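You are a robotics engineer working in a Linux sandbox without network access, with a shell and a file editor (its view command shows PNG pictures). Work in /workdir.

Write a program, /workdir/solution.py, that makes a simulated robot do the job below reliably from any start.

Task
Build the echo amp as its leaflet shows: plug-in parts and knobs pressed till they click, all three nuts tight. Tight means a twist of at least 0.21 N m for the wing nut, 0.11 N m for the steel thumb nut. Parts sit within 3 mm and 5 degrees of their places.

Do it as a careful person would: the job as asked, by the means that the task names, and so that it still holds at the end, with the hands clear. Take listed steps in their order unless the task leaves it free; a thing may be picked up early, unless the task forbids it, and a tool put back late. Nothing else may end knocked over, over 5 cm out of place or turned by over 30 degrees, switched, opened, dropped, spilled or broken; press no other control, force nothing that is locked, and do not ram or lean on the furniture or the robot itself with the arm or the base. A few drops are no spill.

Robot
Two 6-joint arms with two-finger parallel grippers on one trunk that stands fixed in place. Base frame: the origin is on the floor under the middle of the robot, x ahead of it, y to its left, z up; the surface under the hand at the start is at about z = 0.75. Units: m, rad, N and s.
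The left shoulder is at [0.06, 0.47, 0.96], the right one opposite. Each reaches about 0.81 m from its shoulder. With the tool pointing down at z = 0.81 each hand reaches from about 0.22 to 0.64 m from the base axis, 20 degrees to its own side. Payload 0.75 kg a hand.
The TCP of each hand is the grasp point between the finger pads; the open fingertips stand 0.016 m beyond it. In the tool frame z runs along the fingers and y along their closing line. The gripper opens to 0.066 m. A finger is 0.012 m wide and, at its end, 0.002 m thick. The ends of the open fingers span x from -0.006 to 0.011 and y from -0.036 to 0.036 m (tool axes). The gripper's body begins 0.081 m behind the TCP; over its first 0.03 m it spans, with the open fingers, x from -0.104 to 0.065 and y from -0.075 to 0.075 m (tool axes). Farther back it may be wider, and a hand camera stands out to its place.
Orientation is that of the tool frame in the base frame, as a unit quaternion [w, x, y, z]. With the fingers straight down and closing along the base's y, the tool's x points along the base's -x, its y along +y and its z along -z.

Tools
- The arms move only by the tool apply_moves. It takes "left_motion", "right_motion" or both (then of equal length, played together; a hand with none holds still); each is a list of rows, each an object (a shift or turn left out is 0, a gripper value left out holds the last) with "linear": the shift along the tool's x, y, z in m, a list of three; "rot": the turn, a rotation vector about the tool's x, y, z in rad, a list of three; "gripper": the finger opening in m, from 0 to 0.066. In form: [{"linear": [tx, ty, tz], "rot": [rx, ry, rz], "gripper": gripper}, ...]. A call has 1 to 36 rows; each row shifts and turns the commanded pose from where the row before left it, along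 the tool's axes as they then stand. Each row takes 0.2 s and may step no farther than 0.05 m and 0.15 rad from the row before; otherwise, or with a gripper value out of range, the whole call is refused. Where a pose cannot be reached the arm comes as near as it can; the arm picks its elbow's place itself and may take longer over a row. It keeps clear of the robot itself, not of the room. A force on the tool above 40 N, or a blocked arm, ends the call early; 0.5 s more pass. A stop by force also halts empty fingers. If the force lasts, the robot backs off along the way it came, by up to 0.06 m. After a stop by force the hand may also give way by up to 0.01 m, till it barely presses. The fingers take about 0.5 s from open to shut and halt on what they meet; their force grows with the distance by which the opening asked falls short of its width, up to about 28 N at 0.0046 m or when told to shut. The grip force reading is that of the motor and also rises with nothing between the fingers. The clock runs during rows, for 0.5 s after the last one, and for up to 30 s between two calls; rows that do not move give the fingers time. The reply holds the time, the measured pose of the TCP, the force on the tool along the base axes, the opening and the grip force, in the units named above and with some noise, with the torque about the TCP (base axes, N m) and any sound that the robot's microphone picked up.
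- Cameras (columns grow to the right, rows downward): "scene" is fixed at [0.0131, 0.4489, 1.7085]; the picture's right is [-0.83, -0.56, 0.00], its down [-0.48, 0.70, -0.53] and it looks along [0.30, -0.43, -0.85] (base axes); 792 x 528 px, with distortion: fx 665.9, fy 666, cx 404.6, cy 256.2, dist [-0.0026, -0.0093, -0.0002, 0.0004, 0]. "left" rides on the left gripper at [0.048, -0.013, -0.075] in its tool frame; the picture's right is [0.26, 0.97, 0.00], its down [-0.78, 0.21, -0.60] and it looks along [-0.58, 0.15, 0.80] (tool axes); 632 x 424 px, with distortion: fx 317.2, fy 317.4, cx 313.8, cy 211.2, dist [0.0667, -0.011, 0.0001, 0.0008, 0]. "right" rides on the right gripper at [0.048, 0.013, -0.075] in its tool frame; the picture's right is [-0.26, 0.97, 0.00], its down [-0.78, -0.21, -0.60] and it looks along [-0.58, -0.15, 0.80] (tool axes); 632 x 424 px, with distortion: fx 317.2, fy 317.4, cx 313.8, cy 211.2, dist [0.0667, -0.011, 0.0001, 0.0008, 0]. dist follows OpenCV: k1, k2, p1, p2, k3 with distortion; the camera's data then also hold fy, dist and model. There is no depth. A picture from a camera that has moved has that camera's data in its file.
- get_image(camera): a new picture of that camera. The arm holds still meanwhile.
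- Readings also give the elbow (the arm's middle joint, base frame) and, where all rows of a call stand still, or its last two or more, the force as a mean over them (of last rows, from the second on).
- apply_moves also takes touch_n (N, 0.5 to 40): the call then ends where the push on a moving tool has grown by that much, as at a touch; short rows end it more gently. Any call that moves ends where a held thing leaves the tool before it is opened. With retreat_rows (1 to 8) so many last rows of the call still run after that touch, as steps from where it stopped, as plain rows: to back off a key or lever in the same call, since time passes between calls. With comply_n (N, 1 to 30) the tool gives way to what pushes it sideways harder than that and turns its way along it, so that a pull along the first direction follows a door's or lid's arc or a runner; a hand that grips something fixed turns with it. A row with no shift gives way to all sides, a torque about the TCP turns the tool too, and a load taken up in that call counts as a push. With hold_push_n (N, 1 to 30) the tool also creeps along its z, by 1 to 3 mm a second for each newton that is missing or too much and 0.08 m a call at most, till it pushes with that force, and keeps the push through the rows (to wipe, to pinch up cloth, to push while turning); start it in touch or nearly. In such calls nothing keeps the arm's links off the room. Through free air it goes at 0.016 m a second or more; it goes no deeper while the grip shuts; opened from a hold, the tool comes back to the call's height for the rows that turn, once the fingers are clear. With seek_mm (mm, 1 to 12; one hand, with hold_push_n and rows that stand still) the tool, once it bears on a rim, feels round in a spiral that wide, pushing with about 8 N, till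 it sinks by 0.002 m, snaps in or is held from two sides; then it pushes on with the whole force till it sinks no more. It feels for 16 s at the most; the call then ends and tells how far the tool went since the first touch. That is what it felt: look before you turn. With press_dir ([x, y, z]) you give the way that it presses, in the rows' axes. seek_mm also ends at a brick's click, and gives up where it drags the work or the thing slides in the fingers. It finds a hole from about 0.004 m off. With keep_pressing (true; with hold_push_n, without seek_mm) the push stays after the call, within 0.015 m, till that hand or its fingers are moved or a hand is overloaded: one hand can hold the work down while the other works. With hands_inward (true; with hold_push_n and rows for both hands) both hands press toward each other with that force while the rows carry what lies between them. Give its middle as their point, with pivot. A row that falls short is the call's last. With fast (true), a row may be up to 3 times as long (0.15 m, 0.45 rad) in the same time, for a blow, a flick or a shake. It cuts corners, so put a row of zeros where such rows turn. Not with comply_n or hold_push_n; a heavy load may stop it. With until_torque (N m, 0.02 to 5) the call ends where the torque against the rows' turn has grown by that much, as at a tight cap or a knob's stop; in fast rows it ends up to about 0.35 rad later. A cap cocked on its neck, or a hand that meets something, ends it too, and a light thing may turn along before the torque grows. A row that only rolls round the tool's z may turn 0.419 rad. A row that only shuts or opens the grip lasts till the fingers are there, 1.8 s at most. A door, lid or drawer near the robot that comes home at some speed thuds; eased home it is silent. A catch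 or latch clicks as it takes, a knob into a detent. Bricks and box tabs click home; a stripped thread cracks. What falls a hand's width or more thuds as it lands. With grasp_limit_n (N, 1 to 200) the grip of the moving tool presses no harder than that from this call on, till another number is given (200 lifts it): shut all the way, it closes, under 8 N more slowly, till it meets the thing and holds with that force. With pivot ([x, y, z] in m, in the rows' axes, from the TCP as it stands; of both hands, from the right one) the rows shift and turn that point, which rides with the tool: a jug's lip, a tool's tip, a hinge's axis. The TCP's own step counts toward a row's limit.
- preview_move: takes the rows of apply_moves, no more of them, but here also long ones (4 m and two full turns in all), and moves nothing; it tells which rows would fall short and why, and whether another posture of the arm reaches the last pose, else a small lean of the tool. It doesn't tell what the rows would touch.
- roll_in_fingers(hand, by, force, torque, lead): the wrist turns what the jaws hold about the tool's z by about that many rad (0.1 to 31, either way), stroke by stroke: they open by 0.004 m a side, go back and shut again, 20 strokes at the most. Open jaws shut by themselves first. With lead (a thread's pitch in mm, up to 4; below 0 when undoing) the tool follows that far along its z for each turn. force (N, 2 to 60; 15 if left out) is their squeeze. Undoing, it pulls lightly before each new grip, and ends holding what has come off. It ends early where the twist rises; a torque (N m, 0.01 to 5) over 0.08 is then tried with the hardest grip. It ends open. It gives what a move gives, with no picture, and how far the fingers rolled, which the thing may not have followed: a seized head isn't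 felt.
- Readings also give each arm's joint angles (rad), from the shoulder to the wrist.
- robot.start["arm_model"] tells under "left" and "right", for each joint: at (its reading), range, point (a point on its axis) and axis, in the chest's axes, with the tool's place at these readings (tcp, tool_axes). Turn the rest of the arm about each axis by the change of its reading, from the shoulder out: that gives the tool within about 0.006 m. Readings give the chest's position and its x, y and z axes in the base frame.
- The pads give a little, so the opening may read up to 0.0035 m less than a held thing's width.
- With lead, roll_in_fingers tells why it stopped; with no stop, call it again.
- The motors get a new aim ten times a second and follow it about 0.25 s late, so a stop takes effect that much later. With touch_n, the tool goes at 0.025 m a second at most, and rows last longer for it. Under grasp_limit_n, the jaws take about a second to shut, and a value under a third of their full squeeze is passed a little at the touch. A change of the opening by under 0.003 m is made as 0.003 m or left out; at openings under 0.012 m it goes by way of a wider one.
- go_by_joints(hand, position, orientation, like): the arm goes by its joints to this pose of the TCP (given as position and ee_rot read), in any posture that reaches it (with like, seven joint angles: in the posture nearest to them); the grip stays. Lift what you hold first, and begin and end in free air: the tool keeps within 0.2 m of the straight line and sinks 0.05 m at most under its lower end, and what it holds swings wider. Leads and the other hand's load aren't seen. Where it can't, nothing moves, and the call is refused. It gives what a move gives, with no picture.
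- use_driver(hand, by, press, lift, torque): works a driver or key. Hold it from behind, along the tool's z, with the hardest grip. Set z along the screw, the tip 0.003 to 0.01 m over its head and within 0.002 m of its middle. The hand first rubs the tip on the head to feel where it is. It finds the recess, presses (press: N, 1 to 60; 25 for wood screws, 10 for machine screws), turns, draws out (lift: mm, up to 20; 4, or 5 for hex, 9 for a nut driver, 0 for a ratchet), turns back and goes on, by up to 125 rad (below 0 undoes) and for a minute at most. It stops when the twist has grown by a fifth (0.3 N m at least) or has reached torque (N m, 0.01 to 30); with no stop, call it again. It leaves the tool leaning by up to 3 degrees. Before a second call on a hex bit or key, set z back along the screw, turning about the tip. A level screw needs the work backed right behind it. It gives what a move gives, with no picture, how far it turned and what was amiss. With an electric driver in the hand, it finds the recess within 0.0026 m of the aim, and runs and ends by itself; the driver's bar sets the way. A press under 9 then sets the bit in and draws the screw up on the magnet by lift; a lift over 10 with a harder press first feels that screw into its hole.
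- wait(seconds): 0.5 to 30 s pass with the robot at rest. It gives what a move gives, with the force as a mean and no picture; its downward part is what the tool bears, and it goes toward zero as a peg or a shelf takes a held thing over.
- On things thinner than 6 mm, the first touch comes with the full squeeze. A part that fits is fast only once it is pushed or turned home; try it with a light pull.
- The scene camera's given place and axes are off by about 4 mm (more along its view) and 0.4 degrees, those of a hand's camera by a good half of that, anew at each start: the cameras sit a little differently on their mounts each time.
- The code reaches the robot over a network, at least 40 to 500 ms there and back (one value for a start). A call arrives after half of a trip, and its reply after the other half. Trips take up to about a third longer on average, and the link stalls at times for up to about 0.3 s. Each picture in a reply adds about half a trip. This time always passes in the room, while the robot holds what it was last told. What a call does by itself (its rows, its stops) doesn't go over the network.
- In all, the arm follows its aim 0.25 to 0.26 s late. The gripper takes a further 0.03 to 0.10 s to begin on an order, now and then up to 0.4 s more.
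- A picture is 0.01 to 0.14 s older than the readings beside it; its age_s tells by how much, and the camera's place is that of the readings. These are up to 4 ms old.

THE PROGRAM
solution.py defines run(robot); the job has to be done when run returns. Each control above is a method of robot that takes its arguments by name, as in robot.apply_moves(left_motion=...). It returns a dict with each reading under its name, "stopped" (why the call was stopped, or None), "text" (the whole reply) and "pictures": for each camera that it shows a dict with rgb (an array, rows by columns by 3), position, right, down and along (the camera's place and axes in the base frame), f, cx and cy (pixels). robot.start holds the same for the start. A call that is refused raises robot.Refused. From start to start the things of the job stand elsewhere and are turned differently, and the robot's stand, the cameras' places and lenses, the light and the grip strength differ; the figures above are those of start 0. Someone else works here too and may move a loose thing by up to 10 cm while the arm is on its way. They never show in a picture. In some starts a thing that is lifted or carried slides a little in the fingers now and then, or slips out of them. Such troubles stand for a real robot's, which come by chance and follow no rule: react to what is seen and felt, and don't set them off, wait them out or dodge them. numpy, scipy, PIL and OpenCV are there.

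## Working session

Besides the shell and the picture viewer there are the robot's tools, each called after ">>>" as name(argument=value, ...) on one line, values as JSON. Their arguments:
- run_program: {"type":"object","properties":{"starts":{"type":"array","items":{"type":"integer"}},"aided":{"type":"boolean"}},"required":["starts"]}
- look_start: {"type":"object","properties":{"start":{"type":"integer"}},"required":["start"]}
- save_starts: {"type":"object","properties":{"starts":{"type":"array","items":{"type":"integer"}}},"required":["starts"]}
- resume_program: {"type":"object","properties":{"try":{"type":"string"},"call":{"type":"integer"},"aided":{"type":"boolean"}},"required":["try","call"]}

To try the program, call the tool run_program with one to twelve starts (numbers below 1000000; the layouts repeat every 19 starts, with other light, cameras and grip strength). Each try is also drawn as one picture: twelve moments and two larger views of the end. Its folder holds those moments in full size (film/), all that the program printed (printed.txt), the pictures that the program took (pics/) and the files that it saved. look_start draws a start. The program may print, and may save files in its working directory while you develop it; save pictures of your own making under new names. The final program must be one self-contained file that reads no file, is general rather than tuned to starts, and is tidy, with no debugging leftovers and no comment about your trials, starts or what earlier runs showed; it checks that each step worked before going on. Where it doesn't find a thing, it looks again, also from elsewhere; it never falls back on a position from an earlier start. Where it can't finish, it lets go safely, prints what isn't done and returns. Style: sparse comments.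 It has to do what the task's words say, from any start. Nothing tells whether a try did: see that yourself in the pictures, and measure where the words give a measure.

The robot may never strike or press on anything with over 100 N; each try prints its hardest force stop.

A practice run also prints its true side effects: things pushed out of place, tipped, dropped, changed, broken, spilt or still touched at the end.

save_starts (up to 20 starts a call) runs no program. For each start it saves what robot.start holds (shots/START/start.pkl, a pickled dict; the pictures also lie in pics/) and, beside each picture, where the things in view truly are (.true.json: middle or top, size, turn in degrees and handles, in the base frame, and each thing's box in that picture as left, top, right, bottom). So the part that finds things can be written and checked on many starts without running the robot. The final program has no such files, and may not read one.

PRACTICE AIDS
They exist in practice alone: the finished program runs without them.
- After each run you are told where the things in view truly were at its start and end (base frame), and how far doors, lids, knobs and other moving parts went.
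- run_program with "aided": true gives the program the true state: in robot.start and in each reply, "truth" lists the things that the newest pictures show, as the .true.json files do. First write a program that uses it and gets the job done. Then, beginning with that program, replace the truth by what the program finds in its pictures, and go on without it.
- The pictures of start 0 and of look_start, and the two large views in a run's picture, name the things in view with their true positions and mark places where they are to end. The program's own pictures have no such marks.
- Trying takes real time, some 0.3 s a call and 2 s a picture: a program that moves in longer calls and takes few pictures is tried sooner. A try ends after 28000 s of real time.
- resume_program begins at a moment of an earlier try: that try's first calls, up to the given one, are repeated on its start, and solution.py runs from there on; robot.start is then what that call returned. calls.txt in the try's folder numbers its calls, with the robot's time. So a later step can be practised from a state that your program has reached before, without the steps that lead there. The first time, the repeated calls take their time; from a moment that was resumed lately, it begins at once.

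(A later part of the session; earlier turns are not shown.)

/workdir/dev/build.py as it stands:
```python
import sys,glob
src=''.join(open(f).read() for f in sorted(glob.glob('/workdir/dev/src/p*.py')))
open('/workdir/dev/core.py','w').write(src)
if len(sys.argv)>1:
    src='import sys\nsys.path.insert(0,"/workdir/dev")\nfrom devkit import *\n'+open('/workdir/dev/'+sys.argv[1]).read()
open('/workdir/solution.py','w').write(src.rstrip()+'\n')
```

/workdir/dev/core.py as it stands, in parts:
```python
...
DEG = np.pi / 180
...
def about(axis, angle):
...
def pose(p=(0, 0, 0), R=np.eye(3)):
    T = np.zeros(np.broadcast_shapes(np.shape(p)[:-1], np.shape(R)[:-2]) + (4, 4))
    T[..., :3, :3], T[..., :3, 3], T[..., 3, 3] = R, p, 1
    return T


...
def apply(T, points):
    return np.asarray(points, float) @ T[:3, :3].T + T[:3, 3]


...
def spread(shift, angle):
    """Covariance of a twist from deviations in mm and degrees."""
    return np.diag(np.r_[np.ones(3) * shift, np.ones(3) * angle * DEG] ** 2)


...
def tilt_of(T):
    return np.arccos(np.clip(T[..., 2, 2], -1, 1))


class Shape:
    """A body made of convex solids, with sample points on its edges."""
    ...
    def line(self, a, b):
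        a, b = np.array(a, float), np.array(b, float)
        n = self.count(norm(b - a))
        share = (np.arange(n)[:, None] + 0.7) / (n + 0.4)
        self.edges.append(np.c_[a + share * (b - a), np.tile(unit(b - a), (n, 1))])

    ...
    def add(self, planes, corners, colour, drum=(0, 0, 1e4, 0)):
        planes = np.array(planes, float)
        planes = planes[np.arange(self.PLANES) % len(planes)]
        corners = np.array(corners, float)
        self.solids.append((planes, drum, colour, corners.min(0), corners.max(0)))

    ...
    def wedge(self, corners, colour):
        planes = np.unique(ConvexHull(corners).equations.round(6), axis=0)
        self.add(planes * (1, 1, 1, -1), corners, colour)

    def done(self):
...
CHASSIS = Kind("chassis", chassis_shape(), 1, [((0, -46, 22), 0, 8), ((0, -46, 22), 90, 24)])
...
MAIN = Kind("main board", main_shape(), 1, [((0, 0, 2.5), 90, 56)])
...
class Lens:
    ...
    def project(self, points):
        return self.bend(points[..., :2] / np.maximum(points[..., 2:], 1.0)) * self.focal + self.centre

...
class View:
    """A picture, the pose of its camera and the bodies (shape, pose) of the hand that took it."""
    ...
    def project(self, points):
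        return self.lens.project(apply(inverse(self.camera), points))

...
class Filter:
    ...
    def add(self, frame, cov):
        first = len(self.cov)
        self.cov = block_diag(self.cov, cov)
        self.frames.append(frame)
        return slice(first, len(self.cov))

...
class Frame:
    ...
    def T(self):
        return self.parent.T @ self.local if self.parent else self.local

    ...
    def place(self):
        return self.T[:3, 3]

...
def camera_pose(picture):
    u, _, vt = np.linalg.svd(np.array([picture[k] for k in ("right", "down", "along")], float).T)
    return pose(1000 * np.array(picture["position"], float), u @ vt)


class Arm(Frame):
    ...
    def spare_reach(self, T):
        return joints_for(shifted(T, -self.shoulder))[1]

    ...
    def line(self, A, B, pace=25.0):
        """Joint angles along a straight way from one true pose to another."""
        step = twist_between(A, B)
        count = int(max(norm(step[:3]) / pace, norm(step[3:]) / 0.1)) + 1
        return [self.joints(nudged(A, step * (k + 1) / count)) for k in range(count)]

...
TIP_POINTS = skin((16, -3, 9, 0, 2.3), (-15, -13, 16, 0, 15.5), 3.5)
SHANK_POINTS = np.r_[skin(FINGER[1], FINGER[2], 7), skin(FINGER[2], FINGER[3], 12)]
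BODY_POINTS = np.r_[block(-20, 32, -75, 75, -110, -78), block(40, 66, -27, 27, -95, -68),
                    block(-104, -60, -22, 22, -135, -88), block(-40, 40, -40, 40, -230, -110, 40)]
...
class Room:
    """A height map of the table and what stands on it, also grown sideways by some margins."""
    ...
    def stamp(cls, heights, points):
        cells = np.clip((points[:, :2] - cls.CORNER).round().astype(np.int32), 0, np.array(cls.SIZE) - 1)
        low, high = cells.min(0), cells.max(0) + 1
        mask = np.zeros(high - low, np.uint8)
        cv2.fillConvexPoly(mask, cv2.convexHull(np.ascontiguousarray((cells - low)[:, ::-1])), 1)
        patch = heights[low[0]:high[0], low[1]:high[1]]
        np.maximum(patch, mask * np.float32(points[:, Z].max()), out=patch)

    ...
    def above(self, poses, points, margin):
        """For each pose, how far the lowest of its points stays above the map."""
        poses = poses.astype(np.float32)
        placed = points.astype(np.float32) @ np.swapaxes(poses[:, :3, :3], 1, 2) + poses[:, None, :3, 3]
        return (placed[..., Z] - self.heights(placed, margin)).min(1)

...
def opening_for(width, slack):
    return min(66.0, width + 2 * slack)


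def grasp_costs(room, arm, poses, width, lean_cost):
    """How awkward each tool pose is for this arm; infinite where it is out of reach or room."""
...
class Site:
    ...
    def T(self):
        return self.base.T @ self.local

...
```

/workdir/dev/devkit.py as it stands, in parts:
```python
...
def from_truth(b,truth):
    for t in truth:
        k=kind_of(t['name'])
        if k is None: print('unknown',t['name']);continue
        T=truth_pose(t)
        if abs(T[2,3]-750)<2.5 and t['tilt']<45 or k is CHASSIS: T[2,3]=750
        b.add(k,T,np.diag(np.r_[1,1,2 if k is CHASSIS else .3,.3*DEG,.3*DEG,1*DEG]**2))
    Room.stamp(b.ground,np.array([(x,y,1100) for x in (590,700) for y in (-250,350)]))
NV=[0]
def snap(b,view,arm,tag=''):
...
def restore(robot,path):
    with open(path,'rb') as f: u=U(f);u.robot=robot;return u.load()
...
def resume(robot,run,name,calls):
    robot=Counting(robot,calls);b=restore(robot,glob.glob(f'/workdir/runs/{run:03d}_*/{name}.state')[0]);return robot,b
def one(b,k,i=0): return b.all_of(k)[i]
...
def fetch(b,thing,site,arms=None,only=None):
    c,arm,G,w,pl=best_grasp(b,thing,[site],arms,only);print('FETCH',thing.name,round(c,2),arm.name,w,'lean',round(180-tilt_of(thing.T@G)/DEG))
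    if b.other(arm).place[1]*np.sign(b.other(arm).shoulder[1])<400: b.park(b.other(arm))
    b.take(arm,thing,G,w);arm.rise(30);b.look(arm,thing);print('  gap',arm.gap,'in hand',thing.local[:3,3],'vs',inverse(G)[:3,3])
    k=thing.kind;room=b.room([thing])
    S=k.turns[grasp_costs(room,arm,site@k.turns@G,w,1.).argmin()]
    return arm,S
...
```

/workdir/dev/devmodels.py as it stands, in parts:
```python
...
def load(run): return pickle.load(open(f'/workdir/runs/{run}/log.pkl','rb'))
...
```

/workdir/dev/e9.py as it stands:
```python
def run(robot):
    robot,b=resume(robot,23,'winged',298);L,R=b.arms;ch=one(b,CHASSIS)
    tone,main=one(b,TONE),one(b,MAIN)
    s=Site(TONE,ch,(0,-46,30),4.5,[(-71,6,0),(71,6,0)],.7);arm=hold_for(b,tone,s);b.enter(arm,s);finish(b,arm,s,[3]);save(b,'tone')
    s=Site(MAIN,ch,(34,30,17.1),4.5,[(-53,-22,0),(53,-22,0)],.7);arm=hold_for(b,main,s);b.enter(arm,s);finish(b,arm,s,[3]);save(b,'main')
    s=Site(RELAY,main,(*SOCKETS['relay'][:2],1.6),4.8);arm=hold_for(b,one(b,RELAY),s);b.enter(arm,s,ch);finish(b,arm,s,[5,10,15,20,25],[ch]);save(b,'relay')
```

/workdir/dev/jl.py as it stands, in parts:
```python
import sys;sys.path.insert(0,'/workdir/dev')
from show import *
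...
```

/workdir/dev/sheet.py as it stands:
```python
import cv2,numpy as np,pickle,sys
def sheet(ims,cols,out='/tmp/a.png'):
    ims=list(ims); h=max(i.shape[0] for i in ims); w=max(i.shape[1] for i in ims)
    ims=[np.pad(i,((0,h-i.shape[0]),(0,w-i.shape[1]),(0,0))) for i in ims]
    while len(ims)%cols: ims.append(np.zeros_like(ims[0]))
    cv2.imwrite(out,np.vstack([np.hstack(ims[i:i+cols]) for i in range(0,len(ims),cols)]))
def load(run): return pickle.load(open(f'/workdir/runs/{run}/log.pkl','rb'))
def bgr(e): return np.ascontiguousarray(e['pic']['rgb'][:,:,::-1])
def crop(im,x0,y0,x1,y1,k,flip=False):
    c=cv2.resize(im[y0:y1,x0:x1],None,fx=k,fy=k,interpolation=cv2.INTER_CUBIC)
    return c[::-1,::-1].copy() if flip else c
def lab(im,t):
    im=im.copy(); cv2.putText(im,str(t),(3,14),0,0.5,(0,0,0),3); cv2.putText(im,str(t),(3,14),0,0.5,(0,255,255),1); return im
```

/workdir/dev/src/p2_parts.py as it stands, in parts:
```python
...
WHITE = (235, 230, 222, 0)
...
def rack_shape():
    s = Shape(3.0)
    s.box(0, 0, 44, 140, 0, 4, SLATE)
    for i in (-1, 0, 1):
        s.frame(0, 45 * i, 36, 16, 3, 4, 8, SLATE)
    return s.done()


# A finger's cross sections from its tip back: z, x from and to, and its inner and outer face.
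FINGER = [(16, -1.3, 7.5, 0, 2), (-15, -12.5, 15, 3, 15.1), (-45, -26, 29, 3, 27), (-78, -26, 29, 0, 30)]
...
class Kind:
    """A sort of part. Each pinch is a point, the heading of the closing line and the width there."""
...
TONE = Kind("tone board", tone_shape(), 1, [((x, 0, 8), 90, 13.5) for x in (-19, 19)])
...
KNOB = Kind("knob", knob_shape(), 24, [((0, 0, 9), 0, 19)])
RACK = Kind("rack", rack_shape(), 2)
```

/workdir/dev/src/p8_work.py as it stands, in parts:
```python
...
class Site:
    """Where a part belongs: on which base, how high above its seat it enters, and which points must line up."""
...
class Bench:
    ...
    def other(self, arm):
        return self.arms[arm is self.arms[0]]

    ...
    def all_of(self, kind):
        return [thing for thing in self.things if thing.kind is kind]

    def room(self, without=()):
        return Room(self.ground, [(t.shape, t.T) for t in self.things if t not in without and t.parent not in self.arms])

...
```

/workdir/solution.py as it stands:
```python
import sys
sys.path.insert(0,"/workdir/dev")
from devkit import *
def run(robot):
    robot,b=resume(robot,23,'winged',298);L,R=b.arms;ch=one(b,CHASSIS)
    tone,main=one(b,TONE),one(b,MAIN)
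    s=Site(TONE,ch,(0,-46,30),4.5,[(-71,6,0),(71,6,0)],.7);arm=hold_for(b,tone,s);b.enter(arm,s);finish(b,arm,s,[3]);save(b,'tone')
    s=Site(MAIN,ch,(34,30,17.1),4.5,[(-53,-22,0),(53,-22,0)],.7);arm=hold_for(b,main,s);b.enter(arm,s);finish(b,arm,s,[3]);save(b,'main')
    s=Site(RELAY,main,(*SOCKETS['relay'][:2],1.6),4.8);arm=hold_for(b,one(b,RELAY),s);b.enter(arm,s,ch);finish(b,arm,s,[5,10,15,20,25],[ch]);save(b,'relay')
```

```bash
cd /workdir; head -12 runs/024_start0/printed.txt | cut -c1-200; python3 - <<'E'
p='/workdir/dev/devkit.py';s=open(p).read()
s=s.replace("    if b.other(arm).place[1]*np.sign","    assert np.isfinite(c)\n    if b.other(arm).place[1]*np.sign")
s+='''class Dummy:
    calls=0;Refused=Exception
def offline(run,name): return restore(Dummy(),glob.glob(f'/workdir/runs/{run:03d}_*/{name}.state')[0])
def why(b,thing,T,arms=None):
    k=thing.kind;room=b.room([thing])
    for arm in arms or b.arms:
        for g,(G,w) in enumerate(zip(k.grips,k.widths)):
            P=T@k.turns@G;c=grasp_costs(room,arm,P,w,1.);sp=arm.spare_reach(P);i=np.argmax(sp) if np.isinf(c.min()) else c.argmin();p=P[i:i+1];o=opening_for(w,3)
            if sp[i]>0: print(arm.name[0],g,w,'lean',round(180-tilt_of(p[0])/DEG),'cost',c.min().round(1),'spare',sp[i].round(),'body/tip/shank',(room.above(p,BODY_POINTS,7)-7).round(1),*[room.above(p,np.r_[x+(0,o/2,0),(x+(0,o/2,0))*(1,-1,1)],m).round(1) for x,m in((TIP_POINTS,1),(SHANK_POINTS,3))])
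'''
open(p,'w').write(s)
import sys;sys.path.insert(0,'/workdir/dev')
from devkit import *
b=offline(24,'tone');m=one(b,MAIN);ch=one(b,CHASSIS)
why(b,m,m.T,b.arms[1:]);print();why(b,m,ch.T@pose((34,30,17.1)),b.arms[1:])
E
```

```text
FETCH tone board 0.0 right 13.5 lean 0
  v0 r | tone board ok 0.93/452 d=[ 0.3 -0.3 -0.1] 0.1
  v1 r | tone board ok 0.93/444 d=[-0.1 -0.  -0.1] 0.0
  v2 r | tone board ok 0.85/221 d=[-0.3  0.   0.4] 0.2
  gap 13.0 in hand [-14.86   0.04  18.88] vs [-16.   0.  19.]
  v3 r | chassis ok 0.97/112 d=[-0.1  0.8 -0. ] 0.0 | tone board ok 0.83/221 d=[ 0.  -0.1  0. ] 0.2
  v4 r | chassis ok 0.99/110 d=[ 0.2 -0.1 -0.1] 0.1 | tone board ok 0.84/223 d=[ 0. -0.  0.] 0.0
   enter 0 1 [0.36 7.24] [0.42 0.45]
  sunk rel [ 0.03 -0.25  0.48] rot [-0.3 -0.   0. ]
  F 3 [ 2.8  5.4 12.8]   rel [-0.3  -0.03  0.36] rot [-0.2  0.1  0. ]
  v5 r | chassis ok 0.98/219 d=[-0.1  0.3 -0.1] 0.0 | tone board ok 0.91/409 d=[ 0.1 -0.5  0. ] 0.5
  left rel [0.34 0.18 0.38] rot [-0.1 -0.3 -0. ]
r 0 56 lean 0 cost inf spare 83.0 body/tip/shank [-254.] [8.3] [31.8]
r 1 56 lean 8 cost inf spare 90.0 body/tip/shank [-256.6] [7.6] [29.]
r 2 56 lean 8 cost inf spare 73.0 body/tip/shank [-258.9] [7.6] [37.4]
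r 3 56 lean 16 cost inf spare 94.0 body/tip/shank [-258.1] [6.9] [20.5]
r 4 56 lean 16 cost inf spare 60.0 body/tip/shank [-265.4] [6.9] [35.]
r 5 56 lean 24 cost inf spare 94.0 body/tip/shank [-258.4] [6.3] [17.3]
r 6 56 lean 24 cost inf spare 45.0 body/tip/shank [-273.4] [6.3] [32.2]
r 7 56 lean 32 cost inf spare 92.0 body/tip/shank [-252.2] [5.9] [13.7]
r 8 56 lean 32 cost inf spare 26.0 body/tip/shank [-282.8] [5.9] [29.]
r 9 56 lean 0 cost inf spare 81.0 body/tip/shank [-254.] [8.3] [37.9]
r 10 56 lean 8 cost inf spare 71.0 body/tip/shank [-258.] [7.6] [36.9]
r 11 56 lean 8 cost inf spare 89.0 body/tip/shank [-256.5] [7.6] [29.5]
r 12 56 lean 16 cost inf spare 58.0 body/tip/shank [-263.8] [6.9] [34.]
r 13 56 lean 16 cost inf spare 93.0 body/tip/shank [-256.8] [6.9] [26.5]
r 14 56 lean 24 cost inf spare 41.0 body/tip/shank [-271.] [6.3] [30.7]
r 15 56 lean 24 cost inf spare 94.0 body/tip/shank [-256.6] [6.3] [18.7]
r 16 56 lean 32 cost inf spare 21.0 body/tip/shank [-279.7] [5.9] [27.1]
r 17 56 lean 32 cost inf spare 93.0 body/tip/shank [-255.3] [5.9] [15.5]

r 0 56 lean 0 cost 0.0 spare 75.0 body/tip/shank [25.9] [1.3] [32.3]
r 1 56 lean 8 cost 0.3 spare 89.0 body/tip/shank [23.2] [0.5] [29.9]
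r 2 56 lean 8 cost 0.2 spare 57.0 body/tip/shank [23.6] [0.5] [30.4]
r 3 56 lean 16 cost 4.0 spare 98.0 body/tip/shank [19.8] [-0.2] [25.1]
r 4 56 lean 16 cost 1.2 spare 33.0 body/tip/shank [14.9] [-0.2] [28.]
r 5 56 lean 24 cost inf spare 75.0 body/tip/shank [12.5] [-0.7] [-13.]
r 6 56 lean 24 cost inf spare 3.0 body/tip/shank [4.5] [-0.7] [25.2]
r 7 56 lean 32 cost inf spare 61.0 body/tip/shank [9.4] [-1.1] [-23.9]
r 9 56 lean 0 cost 0.0 spare 72.0 body/tip/shank [25.9] [1.3] [32.3]
r 10 56 lean 8 cost 0.2 spare 52.0 body/tip/shank [23.5] [0.5] [29.9]
r 11 56 lean 8 cost 0.3 spare 86.0 body/tip/shank [22.4] [0.5] [30.4]
r 12 56 lean 16 cost 1.4 spare 29.0 body/tip/shank [16.5] [-0.2] [27.1]
r 13 56 lean 16 cost 4.0 spare 97.0 body/tip/shank [18.1] [-0.2] [28.]
r 15 56 lean 24 cost inf spare 77.0 body/tip/shank [10.1] [-0.7] [-1.8]
r 17 56 lean 32 cost inf spare 62.0 body/tip/shank [6.2] [-1.1] [-18.7]
```

```bash
cd /workdir; ls runs/019_start0/film | head -20; python3 - <<'E'
import sys;sys.path.insert(0,'/workdir/dev')
from sheet import *
import glob
ims=[lab(cv2.imread(f'/workdir/shots/{n}/pics/000_scene.png')[:420,:640],n) for n in(3,13,15,18)]
sheet(ims,2)
E
```

```text
00_0s.png
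01_23s.png
02_34s.png
03_58s.png
04_71s.png
05_88s.png
06_101s.png
07_120s.png
08_134s.png
09_158s.png
10_179s.png
11_204s.png
```

View /tmp/a.png

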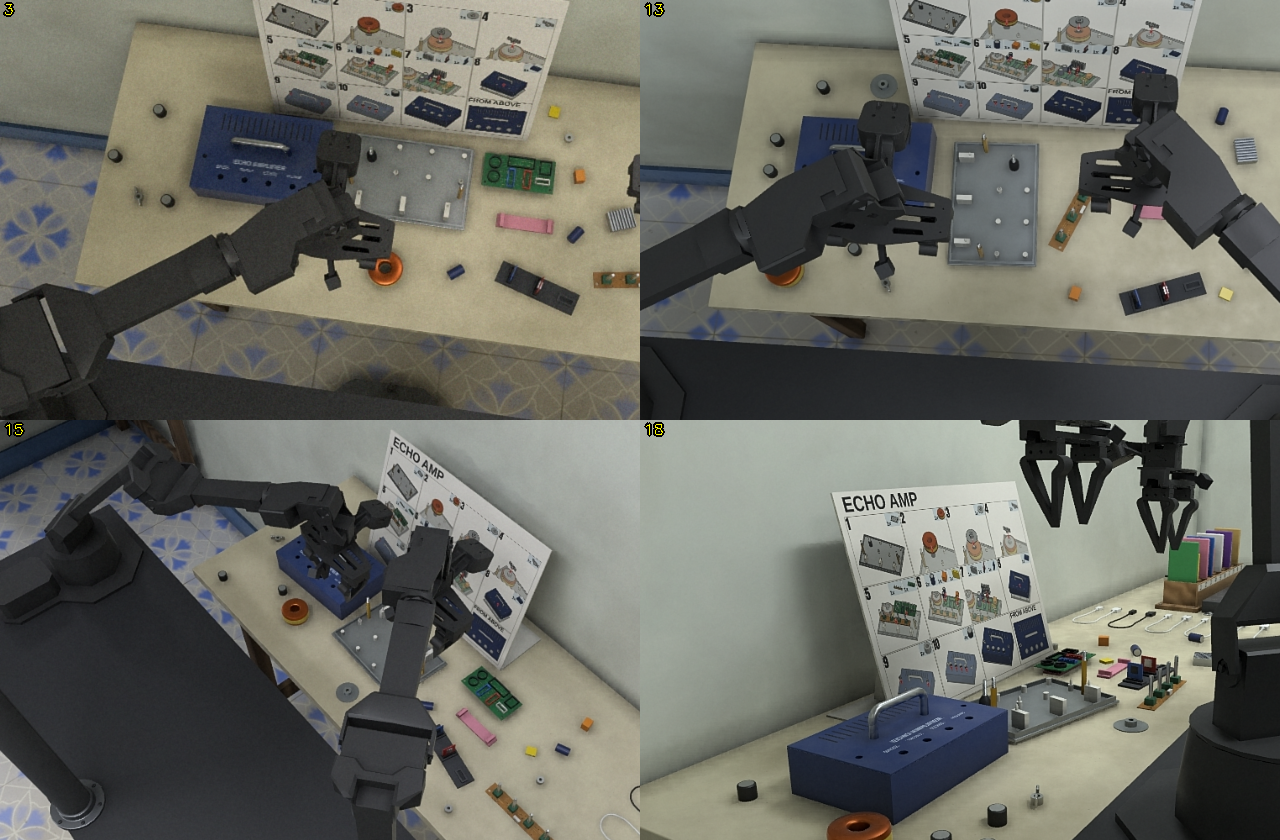

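```bash
cd /workdir; cat > /tmp/t.py <<'E'
import sys;sys.path.insert(0,'/workdir/dev')
from devkit import *
from scipy.optimize import least_squares
obs={15:{(1,1):(391,9),(-1,1):(550,130),(-1,0):(500,247)},18:{(1,1):(831-640,492-420),(-1,1):(1016-640,482-420),(-1,0):(1055-640,650-420)},0:{(1,0):(207,277),(1,1):(120,147)},3:{(-1,0):(533,138),(1,0):(277,117)},13:{(1,0):(916-640,116),(-1,0):(1166-640,131)}}
V={}
for n in obs: p=pickle.load(open(f'shots/{n}/start.pkl','rb'))['pictures']['scene'];V[n]=View(p,camera_pose(p))
def f(x):
    w,h,l=x[:3];r=[]
    for i,n in enumerate(obs):
        T=pose((*x[3+3*i:5+3*i],752),about(Z,x[5+3*i]));r.append(x[5+3*i]*10)
        for (s,u),px in obs[n].items(): r+=list(V[n].project(apply(T,(u*h*np.sin(l),s*w/2,u*h*np.cos(l))))-px)
    return r
r=least_squares(f,[400,300,.3]+[600,0,0]*5);print(r.x[:3],r.x[2]/DEG,r.x[3:].reshape(-1,3)*(1,1,1/DEG),np.abs(r.fun).max())
for n in obs: print(n,[ (t['centre'],t['yaw']) for t in json.load(open(f'shots/{n}/pics/000_scene.true.json'))['things'] if 'chassis' in t['name']])
E
python3 /tmp/t.py
```

```text
[419.48 302.8    0.22] 12.456077773356684 [[569.27 -26.78  -0.82]
 [618.7   10.12  -5.69]
 [587.42 -30.17   0.43]
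 [621.58  19.51   2.98]
 [578.99 -89.83  -0.2 ]] 4.951150063352998
15 [([0.424, -0.052, 0.786], 87.0)]
18 [([0.451, 0.135, 0.786], -104.0)]
0 [([0.466, -0.03, 0.786], -88.0)]
3 [([0.527, 0.0, 0.786], -90.0)]
13 [([0.432, -0.029, 0.786], -178.0)]
```

```bash
cd /workdir; python3 - <<'E'
p='dev/src/p2_parts.py';s=open(p).read()
s=s.replace('''# A finger's cross''','''def leaflet_shape():
    s = Shape(10.0)
    levels = [[(0.215 * z + back, y, z) for back in (0, 2) for y in (-210, 210)] for z in np.linspace(2, 296, 8)]
    for low, high in zip(levels, levels[1:]):
        s.wedge(low + high, WHITE)
    for a, b in ((levels[0][0], levels[0][1]), (levels[-1][0], levels[-1][1]),
                 (levels[0][0], levels[-1][0]), (levels[0][1], levels[-1][1])):
        s.line(a, b)
    return s.done()


# A finger's cross''')
s=s.replace('RACK = Kind("rack", rack_shape(), 2)\n','RACK = Kind("rack", rack_shape(), 2)\nLEAFLET = Kind("leaflet", leaflet_shape())\n')
open(p,'w').write(s)
p='dev/devkit.py';s=open(p).read()
s=s.replace("    Room.stamp(b.ground,np.array([(x,y,1100) for x in (590,700) for y in (-250,350)]))\n","")
s=s.replace("/{name}.state')[0]);return robot,b","/{name}.state')[0])\n    if not b.all_of(LEAFLET): b.ground=np.minimum(b.ground,750);b.add(LEAFLET,pose((587,-30,750)),spread(3,1))\n    return robot,b")
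open(p,'w').write(s)
p='dev/e9.py';s=open(p).read()
s=s.replace("23,'winged',298","24,'tone',326").replace("    s=Site(TONE","    #s=Site(TONE")
open(p,'w').write(s)
E
python3 dev/build.py e9.py
```

```text
(no output)
```

>>> resume_program(try="024_start0", call=326)

```text
start 0: the program ran to its end; ended at 476 s after 63 calls; force stops 1, the hardest at 40 N; side effects: none; picture: runs/025_start0/film.png
truly, at the start (base frame, m): amplifier chassis middle [0.466, -0.03, 0.786], turned -88.0 degrees; ring transformer middle [0.346, 0.15, 0.763], turned -51.0 degrees; clamp disc middle [0.307, -0.032, 0.754], turned -39.0 degrees; main board middle [0.513, -0.228, 0.764], turned -90.0 degrees; tone board middle [0.512, -0.314, 0.772], turned 0.0 degrees; amplifier hood middle [0.488, 0.214, 0.795], turned 89.0 degrees; wing nut middle [0.394, 0.392, 0.757], turned -120.0 degrees; capacitor middle [0.454, -0.504, 0.758], turned 93.0 degrees; capacitor middle [0.373, -0.202, 0.758], turned 28.0 degrees; heat sink middle [0.578, -0.266, 0.757], turned -21.0 degrees; relay middle [0.313, -0.348, 0.758], turned 6.0 degrees; blue player module middle [0.311, -0.207, 0.769], turned -108.0 degrees; red radio module middle [0.297, -0.25, 0.769], turned -108.0 degrees; flat fuse middle [0.597, -0.384, 0.753], turned 28.0 degrees; steel thumb nut middle [0.325, -0.513, 0.755], turned -107.0 degrees; steel thumb nut middle [0.387, -0.346, 0.755], turned -18.0 degrees
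truly, at the end (base frame, m): amplifier chassis middle [0.348, -0.015, 0.786], turned -88.0 degrees; ring transformer middle [0.376, 0.048, 0.77], turned -88.0 degrees; clamp disc middle [0.375, 0.048, 0.787], turned -19.0 degrees; main board middle [0.379, -0.048, 0.77], turned -89.0 degrees; tone board middle [0.302, -0.016, 0.802], turned -88.0 degrees; amplifier hood middle [0.488, 0.214, 0.795], turned 89.0 degrees; wing nut middle [0.376, 0.048, 0.798], turned -101.0 degrees; capacitor middle [0.373, -0.202, 0.758], turned 28.0 degrees; heat sink middle [0.578, -0.266, 0.757], turned -21.0 degrees; relay middle [0.394, -0.09, 0.777], turned -89.0 degrees; blue player module middle [0.311, -0.207, 0.769], turned -108.0 degrees; red radio module middle [0.297, -0.25, 0.769], turned -108.0 degrees; flat fuse middle [0.597, -0.384, 0.753], turned 28.0 degrees; steel thumb nut middle [0.325, -0.513, 0.755], turned -107.0 degrees; steel thumb nut middle [0.387, -0.346, 0.755], turned -18.0 degrees; amplifier knob middle [0.514, 0.354, 0.758], turned -56.0 degrees
FETCH main board 0.0 right 56 lean 0
  v0 r | main board ok 0.72/505 d=[ 0.7 -0.1 -0.5] 0.2
  v1 r | main board ok 0.72/504 d=[-0.2 -0.3 -0. ] 0.1
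  v2 r | main board ok 0.68/472 d=[-0.2 -0.   0.7] 1.1
  gap 54.9 in hand [ 2.91 -0.19 12.8 ] vs [ 3.   0.  13.5]
  v3 r | chassis ok 0.78/108 d=[-0.2  0.  -0.1] 0.1 | main board ok 0.71/493 d=[-0.   0.   0.1] 0.2
  v4 r | chassis ok 0.90/161 d=[ 0.2 -0.   0.2] 0.1 | main board ok 0.70/488 d=[-0. -0. -0.] 0.0
   enter 0 2 [0.68 7.38] [0.55 0.95]
  sunk rel [-0.57 -0.25  0.63] rot [0.1 0.3 0.1]
  F 3 [-2.3 -0.9 12.2]   rel [-0.58 -0.16  0.43] rot [0.1 0.3 0.1]
  v5 r | chassis ok 0.88/261 d=[-0.2 -0.1 -0. ] 0.0 | main board ok 0.73/510 d=[-0.1 -0.7 -0.6] 1.5
  left rel [ 0.04 -0.26 -0.15] rot [ 0.7 -1.   0.1]
SAVED main call 355 t 437.2
FETCH relay 0.01 right 15.8 lean 0
  v6 r | relay ok 0.72/73 d=[-0.1 -1.3 -0.3] 0.1
  v7 r | relay ok 0.64/70 d=[-0.2 -0.2 -0.4] 0.3
  v8 r | relay ok 0.59/39 d=[-0.4 -0.4 -0.7] 0.5
  gap 13.899999999999999 in hand [ 2.72 -0.4  23.61] vs [ 3.  0. 23.]
  v9 r | main board ok 0.74/423 d=[0.3 0.2 0.4] 0.5 | chassis ok 0.83/200 d=[-0.3  0.   0.1] 0.1 | relay ok 0.81/65 d=[-0.2 -0.3 -1. ] 2.4
  v10 r | main board ok 0.73/320 d=[ 0.1 -0.1 -0. ] 0.1 | chassis ok 0.85/190 d=[-0.1 -0.1  0. ] 0.0 | relay ok 0.79/63 d=[-0.1  0.1 -0.2] 0.7
   enter 0 2 [0.74 7.99] [0.74 1.98]
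  sunk rel [-0.68  1.13  1.78] rot [-0.   0.4  0. ]
  F 5 [-1.  -0.8 16.5]   rel [-0.8   0.3   0.67] rot [0.2 0.6 0.1]
  F 10 [ 7.1  8.  21.3]   rel [-0.59  0.07  0.37] rot [0.2 0.7 0.3]
  F 15 [ 5.5  7.2 11.5]   rel [ 0.18 -1.   -1.02] rot [0.1 0.5 0.5]
    #384 go_by_joints t=471.2 stop=None ['heard: snap']
  F 20 [10.9 11.  29.6]   rel [ 2.21 -2.3  -4.59] rot [-0.2  0.   0.5]
    #385 go_by_joints t=472.3 stop=stopped (right hand): the force on the tool passed its limit at 40 N (the readings are from after the stop); the commanded pose is now the measured one ['stopped (right hand): the force on the tool passed its limit at 40 N (the readings are from after the stop); the commanded pose is now the measured one']
  F 25 [-4.6 -4.8 -0.3]   rel [ 2.1  -2.42 -4.76] rot [0.  0.2 0.5]
  v11 r | main board ok 0.73/507 d=[ 0.1 -0.8  0.1] 0.1 | chassis ok 0.88/305 d=[-0.1  0.3 -0. ] 0.1 | relay ok 0.95/60 d=[-0.5 -0.5 -0.1] 1.0
  left rel [ 1.75 -2.58 -4.58] rot [-1.1  0.1  0.5]
SAVED relay call 389 t 475.6
```

```bash
cd /workdir; wc -l dev/src/* dev/*.py
```

```text
   230 dev/src/p1_geom.py
   246 dev/src/p2_parts.py
   186 dev/src/p3_vision.py
    83 dev/src/p4_filter.py
   224 dev/src/p5_arm.py
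   125 dev/src/p6_room.py
   187 dev/src/p8_work.py
     8 dev/around.py
     6 dev/build.py
  1281 dev/core.py
   142 dev/devkit.py
   146 dev/devmodels.py
    25 dev/e1.py
    17 dev/e2.py
    16 dev/e3.py
    23 dev/e4.py
    17 dev/e5.py
    29 dev/e6.py
    19 dev/e7.py
    16 dev/e8.py
     6 dev/e9.py
    11 dev/jl.py
    78 dev/kin.py
    22 dev/meas.py
    11 dev/plot.py
    48 dev/refine.py
    13 dev/sheet.py
    26 dev/show.py
    20 dev/t1.py
    34 dev/t2.py
    25 dev/t3.py
    30 dev/t4.py
    51 dev/t5.py
    20 dev/top.py
  3421 total
```

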